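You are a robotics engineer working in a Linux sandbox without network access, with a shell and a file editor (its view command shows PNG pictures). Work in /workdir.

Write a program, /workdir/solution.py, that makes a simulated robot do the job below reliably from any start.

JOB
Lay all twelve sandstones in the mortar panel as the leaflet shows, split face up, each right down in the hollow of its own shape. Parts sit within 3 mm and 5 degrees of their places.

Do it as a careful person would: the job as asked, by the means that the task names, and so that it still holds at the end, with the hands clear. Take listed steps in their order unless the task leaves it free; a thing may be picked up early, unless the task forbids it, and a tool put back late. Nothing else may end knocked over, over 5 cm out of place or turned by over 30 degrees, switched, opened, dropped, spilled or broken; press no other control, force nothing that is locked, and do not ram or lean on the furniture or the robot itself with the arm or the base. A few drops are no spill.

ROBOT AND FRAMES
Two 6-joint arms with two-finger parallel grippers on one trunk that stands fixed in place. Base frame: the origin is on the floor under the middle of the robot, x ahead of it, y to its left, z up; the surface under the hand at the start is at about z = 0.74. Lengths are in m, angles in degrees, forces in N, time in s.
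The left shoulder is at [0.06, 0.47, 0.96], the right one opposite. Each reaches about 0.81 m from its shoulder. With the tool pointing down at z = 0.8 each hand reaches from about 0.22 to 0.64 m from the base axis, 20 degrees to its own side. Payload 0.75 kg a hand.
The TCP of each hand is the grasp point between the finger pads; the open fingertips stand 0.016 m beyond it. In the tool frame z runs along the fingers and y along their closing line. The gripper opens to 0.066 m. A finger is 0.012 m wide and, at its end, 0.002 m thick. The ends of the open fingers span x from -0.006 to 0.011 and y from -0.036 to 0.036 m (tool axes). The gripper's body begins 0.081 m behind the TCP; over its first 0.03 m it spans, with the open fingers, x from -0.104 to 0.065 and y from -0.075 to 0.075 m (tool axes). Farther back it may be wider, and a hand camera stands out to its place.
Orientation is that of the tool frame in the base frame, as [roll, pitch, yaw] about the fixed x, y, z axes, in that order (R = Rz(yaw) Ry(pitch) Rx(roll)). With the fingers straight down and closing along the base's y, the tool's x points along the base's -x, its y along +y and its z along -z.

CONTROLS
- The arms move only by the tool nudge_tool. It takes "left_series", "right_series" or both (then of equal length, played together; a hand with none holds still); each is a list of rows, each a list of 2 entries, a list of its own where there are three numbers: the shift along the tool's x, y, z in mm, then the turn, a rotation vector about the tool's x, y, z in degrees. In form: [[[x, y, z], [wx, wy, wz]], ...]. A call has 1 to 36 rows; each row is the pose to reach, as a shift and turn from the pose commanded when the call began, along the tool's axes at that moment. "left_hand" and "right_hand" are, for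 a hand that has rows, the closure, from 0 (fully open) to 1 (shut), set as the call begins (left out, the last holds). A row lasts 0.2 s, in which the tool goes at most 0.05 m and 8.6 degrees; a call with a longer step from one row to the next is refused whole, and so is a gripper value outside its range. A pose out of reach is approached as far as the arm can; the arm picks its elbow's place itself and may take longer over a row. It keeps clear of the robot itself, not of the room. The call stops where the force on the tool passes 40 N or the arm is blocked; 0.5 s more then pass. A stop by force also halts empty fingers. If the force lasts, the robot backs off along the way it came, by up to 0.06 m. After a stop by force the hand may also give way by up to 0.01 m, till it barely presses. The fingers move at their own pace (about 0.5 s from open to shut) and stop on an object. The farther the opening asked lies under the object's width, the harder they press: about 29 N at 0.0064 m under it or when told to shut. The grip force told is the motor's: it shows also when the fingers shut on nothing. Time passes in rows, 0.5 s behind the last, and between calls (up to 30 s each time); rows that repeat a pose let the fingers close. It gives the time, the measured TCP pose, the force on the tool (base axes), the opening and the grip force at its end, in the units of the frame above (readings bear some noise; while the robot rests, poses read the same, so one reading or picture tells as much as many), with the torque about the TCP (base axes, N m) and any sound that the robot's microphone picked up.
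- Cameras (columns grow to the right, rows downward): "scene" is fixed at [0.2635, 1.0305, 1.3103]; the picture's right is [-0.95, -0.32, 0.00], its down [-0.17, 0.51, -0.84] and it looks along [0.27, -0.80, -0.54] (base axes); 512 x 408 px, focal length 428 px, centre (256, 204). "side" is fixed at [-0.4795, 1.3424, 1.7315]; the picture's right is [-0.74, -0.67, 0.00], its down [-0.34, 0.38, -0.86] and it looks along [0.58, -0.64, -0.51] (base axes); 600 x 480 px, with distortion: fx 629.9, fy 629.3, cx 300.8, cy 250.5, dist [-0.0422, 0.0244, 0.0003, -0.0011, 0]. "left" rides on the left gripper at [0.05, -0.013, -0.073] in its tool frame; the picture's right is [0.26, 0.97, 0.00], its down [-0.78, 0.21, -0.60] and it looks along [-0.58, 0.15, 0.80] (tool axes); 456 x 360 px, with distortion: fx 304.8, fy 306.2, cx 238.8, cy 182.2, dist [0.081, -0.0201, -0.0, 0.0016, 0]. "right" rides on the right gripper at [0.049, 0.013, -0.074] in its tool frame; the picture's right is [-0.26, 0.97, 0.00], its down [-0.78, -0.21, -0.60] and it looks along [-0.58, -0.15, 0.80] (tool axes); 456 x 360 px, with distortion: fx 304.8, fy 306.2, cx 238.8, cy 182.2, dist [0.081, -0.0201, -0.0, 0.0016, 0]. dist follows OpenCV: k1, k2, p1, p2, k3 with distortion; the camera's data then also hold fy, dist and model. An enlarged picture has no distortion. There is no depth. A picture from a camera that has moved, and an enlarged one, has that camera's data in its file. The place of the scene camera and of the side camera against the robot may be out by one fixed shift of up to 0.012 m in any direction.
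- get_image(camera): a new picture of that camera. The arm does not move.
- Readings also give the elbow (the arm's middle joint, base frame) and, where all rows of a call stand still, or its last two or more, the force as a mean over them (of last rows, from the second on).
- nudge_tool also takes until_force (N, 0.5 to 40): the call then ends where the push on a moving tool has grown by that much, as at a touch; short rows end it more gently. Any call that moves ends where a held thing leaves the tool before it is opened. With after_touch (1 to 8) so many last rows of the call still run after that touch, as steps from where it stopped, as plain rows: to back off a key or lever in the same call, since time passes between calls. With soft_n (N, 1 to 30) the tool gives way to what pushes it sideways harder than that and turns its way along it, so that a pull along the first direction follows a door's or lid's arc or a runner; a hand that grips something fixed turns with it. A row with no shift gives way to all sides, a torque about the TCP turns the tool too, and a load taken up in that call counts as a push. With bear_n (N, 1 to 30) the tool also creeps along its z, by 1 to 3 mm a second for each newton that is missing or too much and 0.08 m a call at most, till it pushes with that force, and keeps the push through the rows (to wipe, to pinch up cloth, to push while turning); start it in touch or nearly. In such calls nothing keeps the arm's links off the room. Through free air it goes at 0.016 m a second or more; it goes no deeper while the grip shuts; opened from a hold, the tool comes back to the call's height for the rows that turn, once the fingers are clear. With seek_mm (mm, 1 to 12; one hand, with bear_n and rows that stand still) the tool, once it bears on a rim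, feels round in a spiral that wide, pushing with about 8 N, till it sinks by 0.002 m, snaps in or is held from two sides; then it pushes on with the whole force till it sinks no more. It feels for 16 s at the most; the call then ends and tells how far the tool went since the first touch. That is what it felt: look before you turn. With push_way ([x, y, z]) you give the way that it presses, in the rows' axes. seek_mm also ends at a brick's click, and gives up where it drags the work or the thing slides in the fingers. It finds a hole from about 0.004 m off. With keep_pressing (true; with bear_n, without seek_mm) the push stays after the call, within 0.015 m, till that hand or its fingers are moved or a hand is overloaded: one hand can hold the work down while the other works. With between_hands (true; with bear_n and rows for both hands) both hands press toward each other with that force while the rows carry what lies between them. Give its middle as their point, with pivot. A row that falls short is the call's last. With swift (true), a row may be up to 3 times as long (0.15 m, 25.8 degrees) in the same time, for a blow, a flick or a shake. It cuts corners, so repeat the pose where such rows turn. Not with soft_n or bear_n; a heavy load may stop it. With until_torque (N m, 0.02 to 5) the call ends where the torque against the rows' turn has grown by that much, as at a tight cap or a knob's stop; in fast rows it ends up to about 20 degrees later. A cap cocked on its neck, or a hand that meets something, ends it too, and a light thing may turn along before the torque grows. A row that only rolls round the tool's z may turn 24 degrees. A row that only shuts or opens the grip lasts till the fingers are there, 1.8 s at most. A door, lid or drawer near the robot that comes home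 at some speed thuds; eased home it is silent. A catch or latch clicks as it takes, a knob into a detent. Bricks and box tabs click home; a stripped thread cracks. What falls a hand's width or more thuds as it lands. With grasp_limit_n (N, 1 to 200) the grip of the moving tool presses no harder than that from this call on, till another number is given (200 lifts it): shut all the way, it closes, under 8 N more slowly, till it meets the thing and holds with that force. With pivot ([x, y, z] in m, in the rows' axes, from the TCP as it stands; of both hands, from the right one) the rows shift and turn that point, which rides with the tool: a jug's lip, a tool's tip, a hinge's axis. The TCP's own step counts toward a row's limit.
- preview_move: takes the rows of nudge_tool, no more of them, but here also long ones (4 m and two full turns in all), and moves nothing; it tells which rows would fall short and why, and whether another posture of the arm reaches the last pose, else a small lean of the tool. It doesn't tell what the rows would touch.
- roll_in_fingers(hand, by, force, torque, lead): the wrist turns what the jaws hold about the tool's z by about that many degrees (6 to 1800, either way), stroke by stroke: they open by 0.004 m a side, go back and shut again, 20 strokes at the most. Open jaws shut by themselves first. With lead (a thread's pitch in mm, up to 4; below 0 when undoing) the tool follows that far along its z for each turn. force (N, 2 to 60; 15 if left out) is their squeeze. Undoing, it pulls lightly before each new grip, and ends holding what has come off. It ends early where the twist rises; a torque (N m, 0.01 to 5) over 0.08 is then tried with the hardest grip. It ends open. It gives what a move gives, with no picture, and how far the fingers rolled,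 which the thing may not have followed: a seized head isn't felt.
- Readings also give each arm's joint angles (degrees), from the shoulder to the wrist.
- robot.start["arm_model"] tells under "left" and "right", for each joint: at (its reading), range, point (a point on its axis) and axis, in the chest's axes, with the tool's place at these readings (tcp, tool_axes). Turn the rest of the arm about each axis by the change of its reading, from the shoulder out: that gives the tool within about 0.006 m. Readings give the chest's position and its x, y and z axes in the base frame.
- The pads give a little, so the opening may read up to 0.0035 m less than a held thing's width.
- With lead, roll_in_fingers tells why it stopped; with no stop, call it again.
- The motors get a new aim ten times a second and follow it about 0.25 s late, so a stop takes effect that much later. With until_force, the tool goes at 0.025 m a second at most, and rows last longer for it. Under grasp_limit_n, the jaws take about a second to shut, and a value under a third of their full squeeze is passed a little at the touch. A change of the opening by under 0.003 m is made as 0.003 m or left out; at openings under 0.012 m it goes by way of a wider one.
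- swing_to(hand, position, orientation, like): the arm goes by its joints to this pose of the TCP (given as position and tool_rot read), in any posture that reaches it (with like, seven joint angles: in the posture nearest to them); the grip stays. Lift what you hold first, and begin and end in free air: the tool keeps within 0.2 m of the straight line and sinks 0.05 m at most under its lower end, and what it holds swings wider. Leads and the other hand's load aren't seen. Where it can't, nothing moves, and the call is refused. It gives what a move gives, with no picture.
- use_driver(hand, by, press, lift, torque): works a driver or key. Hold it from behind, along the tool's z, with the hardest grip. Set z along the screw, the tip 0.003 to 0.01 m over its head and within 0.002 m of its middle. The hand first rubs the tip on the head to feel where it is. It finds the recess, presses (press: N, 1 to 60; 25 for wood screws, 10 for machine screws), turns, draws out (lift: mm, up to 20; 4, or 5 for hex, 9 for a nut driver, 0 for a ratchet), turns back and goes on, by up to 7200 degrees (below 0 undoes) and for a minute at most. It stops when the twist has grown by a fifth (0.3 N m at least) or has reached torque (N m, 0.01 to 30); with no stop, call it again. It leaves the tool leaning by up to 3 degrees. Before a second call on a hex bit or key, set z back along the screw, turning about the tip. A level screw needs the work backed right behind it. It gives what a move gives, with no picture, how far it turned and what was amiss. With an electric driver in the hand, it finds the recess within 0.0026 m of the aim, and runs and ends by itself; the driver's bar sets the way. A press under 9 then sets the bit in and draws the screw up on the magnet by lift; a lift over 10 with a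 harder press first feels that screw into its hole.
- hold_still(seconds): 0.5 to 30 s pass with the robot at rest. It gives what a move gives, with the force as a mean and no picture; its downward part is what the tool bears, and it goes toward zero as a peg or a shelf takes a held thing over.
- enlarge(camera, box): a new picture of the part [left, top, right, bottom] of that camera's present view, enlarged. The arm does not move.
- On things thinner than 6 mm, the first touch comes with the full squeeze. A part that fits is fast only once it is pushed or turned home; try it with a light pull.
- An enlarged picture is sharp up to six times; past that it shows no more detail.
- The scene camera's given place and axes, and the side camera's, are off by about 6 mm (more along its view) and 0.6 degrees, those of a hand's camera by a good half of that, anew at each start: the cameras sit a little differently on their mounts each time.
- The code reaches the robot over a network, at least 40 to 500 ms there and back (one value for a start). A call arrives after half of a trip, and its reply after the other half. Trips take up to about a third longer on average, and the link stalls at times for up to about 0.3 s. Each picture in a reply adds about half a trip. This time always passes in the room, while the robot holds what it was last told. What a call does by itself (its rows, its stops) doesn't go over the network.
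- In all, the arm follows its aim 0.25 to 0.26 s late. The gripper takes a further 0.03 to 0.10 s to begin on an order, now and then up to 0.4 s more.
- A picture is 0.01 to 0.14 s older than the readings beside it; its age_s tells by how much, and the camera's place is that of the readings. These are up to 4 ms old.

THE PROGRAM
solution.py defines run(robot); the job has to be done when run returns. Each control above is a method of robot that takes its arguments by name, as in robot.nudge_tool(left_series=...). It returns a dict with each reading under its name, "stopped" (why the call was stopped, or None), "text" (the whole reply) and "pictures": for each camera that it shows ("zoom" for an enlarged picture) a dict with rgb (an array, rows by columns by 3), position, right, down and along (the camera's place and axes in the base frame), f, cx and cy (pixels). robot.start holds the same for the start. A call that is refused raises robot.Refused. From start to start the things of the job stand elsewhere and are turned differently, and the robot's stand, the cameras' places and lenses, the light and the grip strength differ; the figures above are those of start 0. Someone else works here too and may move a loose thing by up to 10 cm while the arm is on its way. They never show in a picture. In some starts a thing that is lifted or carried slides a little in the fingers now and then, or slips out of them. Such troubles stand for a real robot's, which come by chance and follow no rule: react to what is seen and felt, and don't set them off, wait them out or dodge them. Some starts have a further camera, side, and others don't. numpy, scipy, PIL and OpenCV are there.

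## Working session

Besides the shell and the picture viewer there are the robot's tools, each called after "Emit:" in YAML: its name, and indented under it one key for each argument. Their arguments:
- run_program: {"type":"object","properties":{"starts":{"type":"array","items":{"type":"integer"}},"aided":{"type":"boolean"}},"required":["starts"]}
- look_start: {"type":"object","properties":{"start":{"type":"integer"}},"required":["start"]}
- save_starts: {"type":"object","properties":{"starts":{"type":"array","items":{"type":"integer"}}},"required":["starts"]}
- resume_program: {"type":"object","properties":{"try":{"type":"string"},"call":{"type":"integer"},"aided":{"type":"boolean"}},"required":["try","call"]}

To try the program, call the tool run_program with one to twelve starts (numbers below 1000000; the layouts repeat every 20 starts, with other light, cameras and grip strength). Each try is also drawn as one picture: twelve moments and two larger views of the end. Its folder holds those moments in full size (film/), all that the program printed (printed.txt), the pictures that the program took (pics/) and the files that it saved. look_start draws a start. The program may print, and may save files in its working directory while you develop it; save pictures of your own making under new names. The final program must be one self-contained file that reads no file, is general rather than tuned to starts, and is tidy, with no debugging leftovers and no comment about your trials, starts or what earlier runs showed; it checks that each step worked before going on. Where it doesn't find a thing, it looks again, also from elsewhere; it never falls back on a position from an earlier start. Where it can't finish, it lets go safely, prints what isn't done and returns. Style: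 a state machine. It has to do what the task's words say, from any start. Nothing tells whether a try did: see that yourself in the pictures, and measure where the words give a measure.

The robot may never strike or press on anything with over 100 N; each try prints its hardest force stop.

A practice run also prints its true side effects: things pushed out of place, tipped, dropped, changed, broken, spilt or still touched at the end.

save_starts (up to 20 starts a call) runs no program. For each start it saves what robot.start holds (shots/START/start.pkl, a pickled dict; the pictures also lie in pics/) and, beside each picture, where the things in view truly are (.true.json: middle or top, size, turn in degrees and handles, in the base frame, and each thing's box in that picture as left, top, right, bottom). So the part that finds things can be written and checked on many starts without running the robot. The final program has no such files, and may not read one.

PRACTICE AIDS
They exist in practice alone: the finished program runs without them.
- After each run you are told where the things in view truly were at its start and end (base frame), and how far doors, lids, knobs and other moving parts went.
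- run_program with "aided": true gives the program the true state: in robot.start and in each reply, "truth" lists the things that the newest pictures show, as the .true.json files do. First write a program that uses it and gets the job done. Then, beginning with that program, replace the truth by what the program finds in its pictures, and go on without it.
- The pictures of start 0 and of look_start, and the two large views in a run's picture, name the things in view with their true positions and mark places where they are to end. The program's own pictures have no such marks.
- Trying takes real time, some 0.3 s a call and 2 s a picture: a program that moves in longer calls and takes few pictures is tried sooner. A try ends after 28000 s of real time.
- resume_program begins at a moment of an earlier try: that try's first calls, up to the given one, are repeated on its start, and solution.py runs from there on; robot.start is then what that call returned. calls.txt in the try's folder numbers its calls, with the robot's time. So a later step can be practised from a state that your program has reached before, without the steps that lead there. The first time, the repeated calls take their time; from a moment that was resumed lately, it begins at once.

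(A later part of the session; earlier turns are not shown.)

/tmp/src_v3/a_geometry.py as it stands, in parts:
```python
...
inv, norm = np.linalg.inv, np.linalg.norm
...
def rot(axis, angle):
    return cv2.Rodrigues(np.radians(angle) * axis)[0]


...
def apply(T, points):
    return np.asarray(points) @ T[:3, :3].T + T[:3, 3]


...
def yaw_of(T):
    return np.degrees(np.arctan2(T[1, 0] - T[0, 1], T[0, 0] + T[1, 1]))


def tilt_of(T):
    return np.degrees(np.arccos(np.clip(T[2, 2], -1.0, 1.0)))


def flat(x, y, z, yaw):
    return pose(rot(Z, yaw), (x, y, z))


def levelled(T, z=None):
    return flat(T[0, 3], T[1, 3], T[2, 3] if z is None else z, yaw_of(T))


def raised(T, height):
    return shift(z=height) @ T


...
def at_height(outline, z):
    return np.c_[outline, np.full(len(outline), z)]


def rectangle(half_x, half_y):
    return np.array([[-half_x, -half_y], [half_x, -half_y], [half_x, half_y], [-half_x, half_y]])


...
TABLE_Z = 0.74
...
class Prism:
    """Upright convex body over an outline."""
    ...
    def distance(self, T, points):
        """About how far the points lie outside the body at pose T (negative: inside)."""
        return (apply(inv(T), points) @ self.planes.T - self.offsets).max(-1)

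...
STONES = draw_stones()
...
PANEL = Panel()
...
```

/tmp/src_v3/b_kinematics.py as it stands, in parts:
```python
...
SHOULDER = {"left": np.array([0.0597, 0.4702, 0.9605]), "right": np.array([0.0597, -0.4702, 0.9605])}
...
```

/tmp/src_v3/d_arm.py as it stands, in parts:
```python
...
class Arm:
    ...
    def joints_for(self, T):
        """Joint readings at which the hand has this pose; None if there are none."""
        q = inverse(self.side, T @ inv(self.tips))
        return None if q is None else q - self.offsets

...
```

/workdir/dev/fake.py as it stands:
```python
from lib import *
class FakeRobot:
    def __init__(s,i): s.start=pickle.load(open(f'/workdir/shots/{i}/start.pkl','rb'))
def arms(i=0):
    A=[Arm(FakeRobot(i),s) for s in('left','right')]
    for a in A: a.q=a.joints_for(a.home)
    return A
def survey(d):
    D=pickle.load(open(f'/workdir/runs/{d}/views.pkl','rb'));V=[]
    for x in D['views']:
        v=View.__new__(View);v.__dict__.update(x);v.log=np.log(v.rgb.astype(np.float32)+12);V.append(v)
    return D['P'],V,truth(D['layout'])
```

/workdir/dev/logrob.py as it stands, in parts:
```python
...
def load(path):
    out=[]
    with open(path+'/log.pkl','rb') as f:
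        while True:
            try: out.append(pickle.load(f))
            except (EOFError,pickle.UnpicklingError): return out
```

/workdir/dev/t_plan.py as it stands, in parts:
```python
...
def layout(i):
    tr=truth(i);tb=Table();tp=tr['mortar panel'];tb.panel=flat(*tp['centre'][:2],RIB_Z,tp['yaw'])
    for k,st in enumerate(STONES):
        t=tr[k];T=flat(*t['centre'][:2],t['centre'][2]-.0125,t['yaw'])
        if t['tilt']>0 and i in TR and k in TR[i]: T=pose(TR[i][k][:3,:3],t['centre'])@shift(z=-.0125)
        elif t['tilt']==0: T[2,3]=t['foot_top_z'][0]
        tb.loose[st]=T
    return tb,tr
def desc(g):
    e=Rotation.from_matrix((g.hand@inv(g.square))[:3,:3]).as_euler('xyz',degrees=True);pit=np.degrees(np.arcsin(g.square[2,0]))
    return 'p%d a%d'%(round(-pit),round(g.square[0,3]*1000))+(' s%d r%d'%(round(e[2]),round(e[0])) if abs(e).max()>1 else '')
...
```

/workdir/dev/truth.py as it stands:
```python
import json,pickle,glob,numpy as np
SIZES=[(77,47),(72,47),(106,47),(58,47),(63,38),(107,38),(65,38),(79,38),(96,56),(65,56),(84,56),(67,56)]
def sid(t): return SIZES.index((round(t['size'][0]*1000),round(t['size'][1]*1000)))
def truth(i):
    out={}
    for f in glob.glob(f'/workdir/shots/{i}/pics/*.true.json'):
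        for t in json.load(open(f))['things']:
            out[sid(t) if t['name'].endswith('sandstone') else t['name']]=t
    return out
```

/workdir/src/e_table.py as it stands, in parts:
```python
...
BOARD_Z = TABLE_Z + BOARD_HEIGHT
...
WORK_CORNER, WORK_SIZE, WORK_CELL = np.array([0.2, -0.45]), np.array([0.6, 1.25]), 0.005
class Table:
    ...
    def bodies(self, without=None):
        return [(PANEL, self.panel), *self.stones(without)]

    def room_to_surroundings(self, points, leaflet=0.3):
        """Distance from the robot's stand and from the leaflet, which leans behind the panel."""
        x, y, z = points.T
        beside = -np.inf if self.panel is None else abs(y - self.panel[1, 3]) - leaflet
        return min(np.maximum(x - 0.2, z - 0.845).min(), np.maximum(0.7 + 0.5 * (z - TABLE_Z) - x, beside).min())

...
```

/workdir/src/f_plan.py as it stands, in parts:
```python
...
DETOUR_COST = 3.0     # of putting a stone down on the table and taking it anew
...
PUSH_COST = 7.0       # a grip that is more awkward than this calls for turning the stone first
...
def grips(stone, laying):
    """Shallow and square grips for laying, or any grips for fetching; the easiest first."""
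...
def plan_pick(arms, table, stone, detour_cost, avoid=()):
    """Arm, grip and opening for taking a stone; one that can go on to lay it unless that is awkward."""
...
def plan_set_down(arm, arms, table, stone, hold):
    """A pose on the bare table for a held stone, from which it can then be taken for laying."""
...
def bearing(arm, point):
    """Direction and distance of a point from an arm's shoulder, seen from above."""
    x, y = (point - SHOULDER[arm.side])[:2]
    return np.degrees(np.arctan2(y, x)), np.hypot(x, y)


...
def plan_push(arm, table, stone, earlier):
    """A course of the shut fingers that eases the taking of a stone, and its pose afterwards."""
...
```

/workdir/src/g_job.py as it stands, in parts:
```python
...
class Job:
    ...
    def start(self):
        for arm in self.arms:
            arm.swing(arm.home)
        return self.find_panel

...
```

```bash
cd /workdir/dev; python - <<'E'
from truth import *
for i in (0,14,18):
    for k,t in truth(i).items():
        if not isinstance(k,int): print(i,t)
E
cat moves.py; python moves.py 008 011 013 014 | head -40
```

```text
0 {'name': 'mortar panel', 'centre': [0.483, 0.192, 0.753], 'size': [0.352, 0.205, 0.026], 'yaw': -30.0, 'tilt': 0, 'foot_top_z': [0.74, 0.766], 'box': [108, -9, 422, 268]}
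0 {'name': 'second stone board', 'centre': [0.518, -0.145, 0.746], 'size': [0.256, 0.286, 0.012], 'yaw': -90.0, 'tilt': 0, 'foot_top_z': [0.74, 0.752], 'box': [-4, 8, 94, 227]}
0 {'name': 'teal t-shirt', 'centre': [0.445, -0.448, 0.762], 'corners': [[0.329, -0.504, 0.745], [0.463, -0.559, 0.755], [0.54, -0.445, 0.756], [0.414, -0.342, 0.75]], 'top_z': 0.805, 'own_corners': [[0.468, -0.499, 0.743], [0.439, -0.444, 0.742], [0.507, -0.416, 0.741], [0.33, -0.492, 0.741]], 'lies_open': 0.22, 'neck': [0.41, -0.403, 0.742]}
14 {'name': 'mortar panel', 'centre': [0.5, 0.13, 0.753], 'size': [0.352, 0.205, 0.026], 'yaw': -90.0, 'tilt': 0, 'foot_top_z': [0.74, 0.766], 'box': [94, 46, 426, 261]}
14 {'name': 'second stone board', 'centre': [0.523, -0.198, 0.746], 'size': [0.256, 0.286, 0.012], 'yaw': -89.0, 'tilt': 0, 'foot_top_z': [0.74, 0.752], 'box': [-4, -9, 87, 237]}
14 {'name': 'teal t-shirt', 'centre': [0.445, -0.498, 0.762], 'corners': [[0.329, -0.554, 0.745], [0.463, -0.609, 0.755], [0.541, -0.494, 0.756], [0.414, -0.392, 0.75]], 'top_z': 0.805, 'own_corners': [[0.469, -0.548, 0.743], [0.44, -0.494, 0.742], [0.507, -0.465, 0.741], [0.33, -0.542, 0.741]], 'lies_open': 0.22, 'neck': [0.41, -0.452, 0.742]}
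18 {'name': 'mortar panel', 'centre': [0.457, 0.282, 0.753], 'size': [0.352, 0.205, 0.026], 'yaw': -30.0, 'tilt': 0, 'foot_top_z': [0.74, 0.766], 'box': [88, -12, 484, 231]}
18 {'name': 'second stone board', 'centre': [0.53, -0.055, 0.746], 'size': [0.256, 0.286, 0.012], 'yaw': -90.0, 'tilt': 0, 'foot_top_z': [0.74, 0.752], 'box': [-4, -11, 37, 102]}
18 {'name': 'sandstone leaflet', 'centre': [0.795, 0.29, 0.873], 'size': [0.42, 0.193, 0.265], 'yaw': -92.0, 'tilt': 0, 'foot_top_z': [0.74, 1.005], 'box': [0, 214, 351, 375]}
18 {'name': 'teal t-shirt', 'centre': [0.445, -0.348, 0.762], 'corners': [[0.329, -0.404, 0.745], [0.463, -0.459, 0.755], [0.54, -0.345, 0.756], [0.414, -0.242, 0.75]], 'top_z': 0.805, 'own_corners': [[0.468, -0.399, 0.743], [0.439, -0.344, 0.742], [0.507, -0.316, 0.741], [0.33, -0.392, 0.741]], 'lies_open': 0.22, 'neck': [0.41, -0.303, 0.742]}
import sys,glob,os; sys.path.insert(0,'/workdir/dev')
from lib import *
for d in sorted(sum((glob.glob(f'/workdir/runs/{p}_*') for p in sys.argv[1:]),[])):
    run=os.path.basename(d); S=states(run); tr=truth(int(run[9:])%20); done=set(); lastk=None
    for s in S:
        for l in s['lines']:
            if l.startswith('shut') or l.startswith('push'): done.add(s['k'])
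            if l.startswith('found') and s['name'] in('inspect','search'):
                n=nums(l); k=int(n[0])
                if k in done or k not in tr: continue
                c=np.array(tr[k]['centre'][:2])*1000; dd=n[2:4]-c
                if norm(dd)>18:
                    done.add(k); r=min(norm(n[2:4]-1000*SHOULDER[a][:2]) for a in SHOULDER)
                    print(run,'t',s['t'],'cur',s['k'],'stone',k,c,'by',dd.round(),'|%.0f|'%norm(dd),'r %.0f'%r,'z',n[4],'dyaw %.0f'%wrap(n[5]-tr[k]['yaw']),'tilt',n[6])Traceback (most recent call last):
  File "/workdir/dev/moves.py", line 4, in <module>
    run=os.path.basename(d); S=states(run); tr=truth(int(run[9:])%20); done=set(); lastk=None
                               ~~~~~~^^^^^
  File "/workdir/dev/lib.py", line 49, in states
    else: out[-1]['lines'].append(l.strip())
          ~~~^^^^
IndexError: list index out of range
```

```bash
cd /workdir/dev; python moves.py 010 011 013 014 | head -40; python - <<'E'
from truth import *
for i in range(20):
    t=truth(i); print(i,[(k[:12],v['centre'][:2],v.get('yaw'),v.get('size')) for k,v in t.items() if not isinstance(k,int) and 'shirt' not in k and 'leaflet' not in k])
E
```

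```text
010_start2 t 268 cur 0 stone 10 [ 616. -181.] by [-44. 475.] |477| r 542 z 759.0 dyaw -100 tilt 2.0
011_start1 t 393 cur 3 stone 3 [ 390. -109.] by [21.  3.] |21| r 506 z 751.3 dyaw -1 tilt 25.0
011_start14 t 240 cur 0 stone 0 [ 675. -156.] by [10. 22.] |24| r 710 z 735.2 dyaw -166 tilt 26.0
011_start14 t 728 cur 6 stone 6 [397. 564.] by [ 40. -48.] |63| r 381 z 752.4 dyaw 3 tilt 4.0
011_start5 t 1106 cur 10 stone 10 [ 651. -157.] by [-39.  54.] |67| r 663 z 751.0 dyaw 3 tilt 0.0
011_start6 t 258 cur 0 stone 0 [ 681. -155.] by [35. 58.] |68| r 755 z 740.6 dyaw -1 tilt 0.0
011_start7 t 785 cur 4 stone 4 [ 517. -327.] by [25. 86.] |89| r 534 z 750.8 dyaw 12 tilt 6.0
014_start14 t 205 cur 0 stone 0 [ 675. -156.] by [ 29. -66.] |72| r 691 z 739.6 dyaw 4 tilt 3.0
0 [('mortar panel', [0.483, 0.192], -30.0, [0.352, 0.205, 0.026]), ('second stone', [0.518, -0.145], -90.0, [0.256, 0.286, 0.012])]
1 [('mortar panel', [0.504, 0.186], -94.0, [0.352, 0.205, 0.026])]
2 [('mortar panel', [0.5, 0.18], -90.0, [0.352, 0.205, 0.026]), ('second stone', [0.53, -0.155], -90.0, [0.256, 0.286, 0.012])]
3 [('mortar panel', [0.486, 0.139], 17.0, [0.352, 0.205, 0.026]), ('second stone', [0.517, -0.167], -93.0, [0.256, 0.286, 0.012])]
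4 [('mortar panel', [0.5, 0.115], 173.0, [0.352, 0.205, 0.026]), ('second stone', [0.53, -0.155], -90.0, [0.256, 0.286, 0.012])]
5 [('mortar panel', [0.48, 0.217], 174.0, [0.352, 0.205, 0.026]), ('second stone', [0.542, -0.14], -87.0, [0.256, 0.286, 0.012])]
6 [('mortar panel', [0.5, 0.13], -90.0, [0.352, 0.205, 0.026]), ('second stone', [0.53, -0.205], -90.0, [0.256, 0.286, 0.012])]
7 [('mortar panel', [0.504, 0.138], -87.0, [0.352, 0.205, 0.026]), ('second stone', [0.53, -0.205], -90.0, [0.256, 0.286, 0.012])]
8 [('mortar panel', [0.501, 0.055], -178.0, [0.352, 0.205, 0.026]), ('second stone', [0.53, -0.205], -90.0, [0.256, 0.286, 0.012])]
9 [('mortar panel', [0.5, 0.18], -90.0, [0.352, 0.205, 0.026]), ('second stone', [0.523, -0.158], -84.0, [0.256, 0.286, 0.012])]
10 [('mortar panel', [0.491, 0.19], -5.0, [0.352, 0.205, 0.026]), ('second stone', [0.53, -0.155], -90.0, [0.256, 0.286, 0.012])]
11 [('mortar panel', [0.475, 0.21], -5.0, [0.352, 0.205, 0.026]), ('second stone', [0.52, -0.153], -87.0, [0.256, 0.286, 0.012])]
12 [('mortar panel', [0.455, 0.135], -159.0, [0.352, 0.205, 0.026]), ('second stone', [0.538, -0.209], -88.0, [0.256, 0.286, 0.012])]
13 [('mortar panel', [0.474, 0.217], -20.0, [0.352, 0.205, 0.026]), ('second stone', [0.53, -0.146], -87.0, [0.256, 0.286, 0.012])]
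14 [('mortar panel', [0.5, 0.13], -90.0, [0.352, 0.205, 0.026]), ('second stone', [0.523, -0.198], -89.0, [0.256, 0.286, 0.012])]
15 [('mortar panel', [0.501, 0.139], -93.0, [0.352, 0.205, 0.026]), ('second stone', [0.532, -0.192], -92.0, [0.256, 0.286, 0.012])]
16 [('mortar panel', [0.503, 0.18], -92.0, [0.352, 0.205, 0.026]), ('second stone', [0.53, -0.155], -90.0, [0.256, 0.286, 0.012])]
17 [('mortar panel', [0.5, 0.18], -90.0, [0.352, 0.205, 0.026]), ('second stone', [0.53, -0.155], -90.0, [0.256, 0.286, 0.012])]
18 [('mortar panel', [0.457, 0.282], -30.0, [0.352, 0.205, 0.026]), ('second stone', [0.53, -0.055], -90.0, [0.256, 0.286, 0.012])]
19 [('mortar panel', [0.493, 0.133], 10.0, [0.352, 0.205, 0.026]), ('second stone', [0.53, -0.205], -90.0, [0.256, 0.286, 0.012])]
```

```bash
cd /workdir/dev; cat > t_moved.py <<'E'
from t_plan import *
cv2.setNumThreads(1)
def world(i):
    tb,tr=layout(i); b=tr.get('second stone board',dict(centre=[.53,-.155],yaw=-90))
    B=Prism(rectangle(.128,.143),0,.012); boards=[flat(*b['centre'][:2],TABLE_Z,b['yaw'])]
    left=np.array([tb.loose[s][:2,3] for s in STONES if tb.loose[s][1,3]>tb.panel[1,3]]); boards.append(flat(*(left.min(0)+left.max(0))/2,TABLE_Z,-90))
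    n=np.rint(WORK_SIZE/WORK_CELL).astype(int); xs,ys=np.meshgrid(np.arange(n[0]),np.arange(n[1])); P=at_height(WORK_CORNER+WORK_CELL*np.c_[xs.ravel(),ys.ravel()],TABLE_Z+.005)
    bare=(PANEL.distance(tb.panel,P)>0.005)&(P[:,0]>.23)&~((P[:,0]>.70)&(abs(P[:,1]-tb.panel[1,3])<.21))&(P[:,1]>boards[0][1,3]-.15)
    for T in boards: bare&=B.distance(T,P)>0.003
    tb.bare=WORK_CELL*cv2.distanceTransform(np.pad(np.uint8(bare.reshape(xs.shape)),1),cv2.DIST_L2,5)[1:-1,1:-1]
    return tb,lambda p:BOARD_Z if any(B.distance(T,[[p[0],p[1],.745]])[0]<0 for T in boards) else TABLE_Z
def trial(i,k,rng):
    tb,height=world(i); st=STONES[k]
    for j in range(k): del tb.loose[STONES[j]]; tb.laid.append(STONES[j])
    T0=tb.loose[st]
    for _ in range(100):
        a=rng.uniform(0,360); p=T0[:3,3]+rng.uniform(.06,.09)*rot(Z,a)@X; T=flat(p[0],p[1],height(p),yaw_of(T0))
        pts=apply(T,np.concatenate([np.linspace(a,b,8) for a,b in zip(st.top,np.roll(st.top,-1,0))])-.015*Z)
        if all(b.distance(U,pts).min()>.004 for b,U in tb.bodies(st)) and tb.room_to_surroundings(pts,.21)>0: break
    else: return
    dz=rng.uniform(-.004,.003); tb.loose[st]=raised(T,dz); pushes=[]; log=''
    r0=min(bearing(a,p)[1] for a in A)
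    while True:
        pp=plan_pick(A,tb,st,DETOUR_COST); P=tb.loose[st]; arm=min(A,key=lambda a:norm(SHOULDER[a.side]-P[:3,3]))
        if (pp is None or pp[1].cost>PUSH_COST and len(pushes)<2) and len(pushes)<8:
            s=plan_push(arm,tb,st,pushes)
            if s: pushes.append(s[0][0]); E=s[1]; tb.loose[st]=levelled(E,height(E[:3,3])+dz); log+=' push->%d,%d,%d'%(E[0,3]*1000,E[1,3]*1000,yaw_of(E)); continue
        break
    res='FAIL' if pp is None else '%s %s %.0f'%(pp[0].side[0],desc(pp[1]),pp[1].cost)
    if pp and pp[1] not in grips(st,True):
        pp[0].q=pp[0].joints_for(raised(P@pp[1].hand,.03)); del tb.loose[st]
        d=plan_set_down(pp[0],A,tb,st,inv(pp[1].square)); res+=' NOSPOT' if d is None else ' t%d'%tilt_of(d)
    print(i,k,'%d,%d,%d yaw %d r %d'%(*(T[:3,3]*1000),yaw_of(T),r0*1000),log,'=>',res,flush=True)
if __name__=='__main__':
    seed=int(sys.argv[1]); rng=np.random.default_rng(seed)
    for n in range(int(sys.argv[2])): trial(n%20,int(rng.choice(eval(sys.argv[3]))),rng)
E
export OMP_NUM_THREADS=1 OPENBLAS_NUM_THREADS=1; (time timeout 500 python t_moved.py 1 60 "[0]" > /tmp/m0.txt) 2>&1 | grep real & (time timeout 500 python t_moved.py 2 100 "[1,2,3,4,5,6,7,8,9,10,10,10,11]" > /tmp/m1.txt) 2>&1 | grep real; wait; cat /tmp/m0.txt; wc -l /tmp/m1.txt; grep -E "FAIL|NOSPOT|push" /tmp/m1.txt
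```

```text
real	0m33.414s
real	0m36.151s
0 0 690,-44,740 yaw 166 r 761  => FAIL
1 0 722,-124,740 yaw 98 r 747  => FAIL
2 0 653,-32,752 yaw 59 r 737  push->660,-21,48 => FAIL
3 0 645,-18,740 yaw -24 r 739  => FAIL
4 0 748,-145,740 yaw 2 r 761  => FAIL
5 0 619,-9,752 yaw -83 r 724  => l p48 a-12 s24 r0 13 t0
6 0 614,-161,752 yaw -176 r 635  => r p-16 a0 0 t0
7 0 725,-174,740 yaw -130 r 728  => r p40 a12 s-24 r0 12 t0
8 0 597,-134,752 yaw 6 r 633  => r p-16 a0 0 t0
9 0 706,-74,740 yaw 40 r 758  => FAIL
10 0 628,-11,740 yaw -29 r 730  => l p48 a-18 7 t0
11 0 690,-89,740 yaw 28 r 737  => r p44 a-12 5 t0
12 0 701,-156,740 yaw -8 r 714  => r p48 a-6 s8 r0 7 t0
13 0 697,-65,740 yaw -83 r 755  => FAIL
14 0 715,-232,740 yaw -89 r 697  => FAIL
15 0 628,-49,740 yaw -88 r 707  => FAIL
16 0 598,-152,752 yaw -86 r 625  => r p-16 a0 s0 r6 3 t0
17 0 716,-131,740 yaw -125 r 739  => FAIL
18 0 660,94,740 yaw -107 r 708  => FAIL
19 0 605,-190,752 yaw -80 r 613  => r p-24 a0 1 t0
0 0 703,-115,740 yaw 166 r 734  => FAIL
1 0 701,-108,740 yaw 98 r 736  => FAIL
2 0 655,-43,752 yaw 59 r 732  push->663,-33,48 => r p44 a-24 8 t0
3 0 624,-37,740 yaw -24 r 711  => FAIL
4 0 750,-140,740 yaw 2 r 765  => FAIL
5 0 680,-17,740 yaw -83 r 768  => FAIL
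6 0 654,-75,740 yaw -176 r 714  => r p35 a18 s16 r0 10 t0
7 0 616,-103,752 yaw -130 r 666  => r p-24 a0 1 t0
8 0 588,-93,752 yaw 6 r 649  => r p-24 a0 1 t10
9 0 688,-101,740 yaw 40 r 728  => FAIL
10 0 685,-81,740 yaw -29 r 736  => FAIL
11 0 609,5,740 yaw 28 r 720  => r p35 a-24 7 t0
12 0 712,-104,740 yaw -8 r 748  => r p48 a-24 s24 r6 20 t0
13 0 611,7,740 yaw -83 r 720  push->618,-16,-57 => l p48 a-12 5 t0
14 0 702,-230,740 yaw -89 r 685  push->717,-233,-122 push->708,-224,-155 => r p35 a0 2 t0
15 0 639,-57,740 yaw -88 r 711  => FAIL
16 0 686,-78,740 yaw -86 r 738  => FAIL
17 0 590,-161,752 yaw -125 r 613  => r p-8 a0 0 t0
18 0 640,108,740 yaw -107 r 684  push->653,161,-73 => l p40 a-6 3 t0
19 0 604,-178,752 yaw -80 r 617  => r p-8 a0 s0 r6 3 t0
0 0 698,-95,740 yaw 166 r 740  => FAIL
1 0 726,-162,740 yaw 98 r 734  => FAIL
2 0 657,-38,752 yaw 59 r 737  push->664,-27,48 => r p44 a-24 8 t0
3 0 597,-140,752 yaw -24 r 630  => r p-24 a0 1 t0
4 0 653,-64,752 yaw 2 r 719  => r p44 a-6 s8 r0 6 t0
5 0 701,-57,740 yaw -83 r 762  => FAIL
6 0 739,-147,740 yaw -176 r 752  => FAIL
7 0 608,-106,752 yaw -130 r 658  => r p24 a0 1 t0
8 0 632,-94,752 yaw 6 r 684  => r p35 a-6 2 t0
9 0 707,-96,740 yaw 40 r 747  => FAIL
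10 0 659,-36,752 yaw -29 r 740  => FAIL
11 0 679,-126,740 yaw 28 r 708  => r p35 a-6 2 t0
12 0 714,-146,740 yaw -8 r 730  => r p48 a-12 s16 r0 11 t0
13 0 674,-29,740 yaw -83 r 755  => FAIL
14 0 757,-139,740 yaw -89 r 772  => FAIL
15 0 695,-173,740 yaw -88 r 701  => FAIL
16 0 653,-39,752 yaw -86 r 733  => FAIL
17 0 726,-151,740 yaw -125 r 738  => FAIL
18 0 657,71,752 yaw -107 r 718  push->654,47,-81 => l p48 a-12 s24 r0 13 t0
19 0 685,-87,740 yaw -80 r 733  => FAIL
100 /tmp/m1.txt
13 10 695,-224,740 yaw 76 r 681  push->705,-200,29 => r p35 a-6 2 t0
14 8 451,-316,752 yaw 145 r 420  => r p0 a0 0 NOSPOT
16 10 690,-125,740 yaw -12 r 718  => FAIL
18 10 719,-131,740 yaw -74 r 742  => FAIL
1 10 700,-298,740 yaw -49 r 663  push->679,-281,-3 => r p24 a0 1 t0
2 11 689,614,740 yaw -95 r 646  push->671,621,-128 => l p-16 a0 0 t0
9 8 392,-243,752 yaw 165 r 402  => r p0 a0 0 NOSPOT
1 11 710,568,740 yaw -101 r 657  push->693,576,-134 => l p-24 a0 1 t0
8 10 618,-218,752 yaw 69 r 612  => r p16 a0 0 NOSPOT
9 8 504,-203,752 yaw 165 r 518  => r p0 a0 0 NOSPOT
1 10 706,-260,740 yaw -49 r 680  push->697,-277,-2 => r p-24 a-6 1 t0
8 10 629,-299,752 yaw 69 r 595  => r p8 a0 0 NOSPOT
9 8 480,-328,740 yaw 165 r 444  => r p0 a0 0 NOSPOT
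11 10 653,-202,752 yaw 128 r 651  push->605,-183,169 => r p-16 a0 0 t10
12 8 418,-374,740 yaw 29 r 371  => r p0 a0 0 NOSPOT
14 10 679,-331,740 yaw 114 r 635  push->663,-343,143 => r p-30 a6 2
8 8 380,-275,740 yaw -75 r 375  => r p0 a0 0 NOSPOT
9 10 725,-181,740 yaw 72 r 725  push->726,-172,56 => r p48 a-12 s-16 r0 11 t0
```

```bash
cd /workdir/dev; python - <<'E'
import pickle
s=pickle.load(open('/workdir/shots/0/start.pkl','rb'))
m=s['arm_model']['right']
print(m.keys() if isinstance(m,dict) else type(m))
for k,v in m.items():
    if isinstance(v,list) and isinstance(v[0],dict):
        for j in v: print(j)
    else: print(k,v)
E
cat t_reach2.py | head -30; cat p7.py | head -50
```

```text
dict_keys(['at', 'range', 'point', 'axis', 'slides', 'tcp', 'tool_axes'])
at [51.23, 13.08, 0.0, 85.03, -0.01, 83.07, 50.91]
range [[-175.0, 175.0], [-104.0, 70.0], [0.0, 0.0], [2.0, 178.0], [-175.0, 175.0], [-105.0, 126.0], [-175.0, 175.0]]
point [[0.06, -0.47, -0.0481], [0.06, -0.47, 0.0], [0.06, -0.47, 0.0], [0.1388, -0.3719, 0.2787], [0.2628, -0.2175, 0.2505], [0.3248, -0.1403, 0.2364], [0.3235, -0.142, 0.1317]]
axis [[0.0, 0.0, 1.0], [-0.7797, 0.6262, 0.0], [0.0, 0.0, 0.0], [-0.7797, 0.6262, 0.0], [0.6199, 0.7719, -0.141], [-0.7797, 0.6262, -0.0001], [-0.0128, -0.0161, -0.9998]]
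slides [False, False, False, False, False, False, False]
tcp [0.3223, -0.1435, 0.0367]
tool_axes [[-0.9999, -0.0047, 0.0121], [-0.0049, 0.9999, -0.016], [-0.012, -0.0161, -0.9998]]
from lib import *
# least roll (deg) that each hollow needs, per arm
def need(side,seat,st,pmax,off,lim):
    for roll in range(0,21,2):
        for sg in(1,-1):
          for fl in(0,180):
            for pit in (pmax,25,15,0,-15,-25):
              for x in(-off,off):
                G=hand_pose((x,st.mid_y,st.height-.009),fl,pit)@shift(0,0,-.0136)
                W=seat@turn(X,sg*roll)@G
                ok=True
                for z in(0,.04):
                    q=inverse(side,shift(z=z)@W)
                    ok&=within_limits(q) and q[1]<lim[0] and q[2]>lim[1]
                if ok: return roll
    return 99
for i in range(20):
    tp=truth(i)['mortar panel'];P=flat(*tp['centre'][:2],RIB_Z,tp['yaw'])
    o=[]
    for st in STONES:
        a,b=[need(s,P@st.seat,st,32,.008,(66,24)) for s in('left','right')];o.append('%2d'%a if a<=b else 'R%d'%b)
    print(i,' '.join(o))
exec(open('/workdir/dev/phead.py').read())
def run(robot):
    lay=which(robot);tr=truth(lay);A=[Arm(robot,s) for s in('left','right')];tb=Table();V=[]
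    for a in A: a.swing(a.home)
    P=levelled(search_panel(View(robot.start['pictures']['scene'])).pose,RIB_Z);S=[];tb.panel=P
    def store(v,tag): v.tag=tag;V.append(v)
    for a in A:
        for T in calibration_poses(a,P,8):
            a.go(T);v=a.look();f=search_panel(v,near=P);store(v,'cal');note(a.side,'%.2f'%f.support,f.seen)
            if f.support>.45: S.append((v,f))
        a.go(a.home)
    P,e=calibrate(A,S,P);tb.panel=P;note('cal',e,P[:2,3]*1000,yaw_of(P))
    for a in A:
        note(a.find_fingers([v for v,f in S if v.arm is a]),a.tips[:3,3]*1000,a.offsets,mm(a.mount_error));a.find_grey([x for x in S if x[0].arm is a])
    for v in V: v.arm.place_view(v)
    for a,ys in zip(A,((.1,.3,.5,.7),(-.1,-.3))):
        T=None
        for k,y in enumerate(ys):
            for x in (.38,.6)[::1 if k%2 else -1]:
                T=viewpoint(a,tb,np.array([x,y,.76]),.33,T)
                if T is None: note('no view',x,y);continue
                a.go(T);store(a.look(),'survey')
        for k in range(12):
            c=np.array(tr[k]['centre'])
            if (c[1]>.2)==(a.side=='left') and (tr[k]['tilt']>0 or (k+lay)%3==0):
                T=None
                for _ in range(2 if tr[k]['tilt']>0 else 1):
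                    T=viewpoint(a,tb,c,.19,T)
                    if T is None: note('no close view',k);break
                    a.go(T);store(a.look(),k)
        a.go(a.home)
    out=[]
    for v in V:
        d=dict(v.__dict__);d['side']=d.pop('arm').side;del d['log'];out.append(d)
    pickle.dump(dict(P=P,views=out,layout=lay,arms={a.side:dict(offsets=a.offsets,mount_error=a.mount_error,tips=a.tips,mount=a.mount) for a in A}),open('views.pkl','wb'))
```

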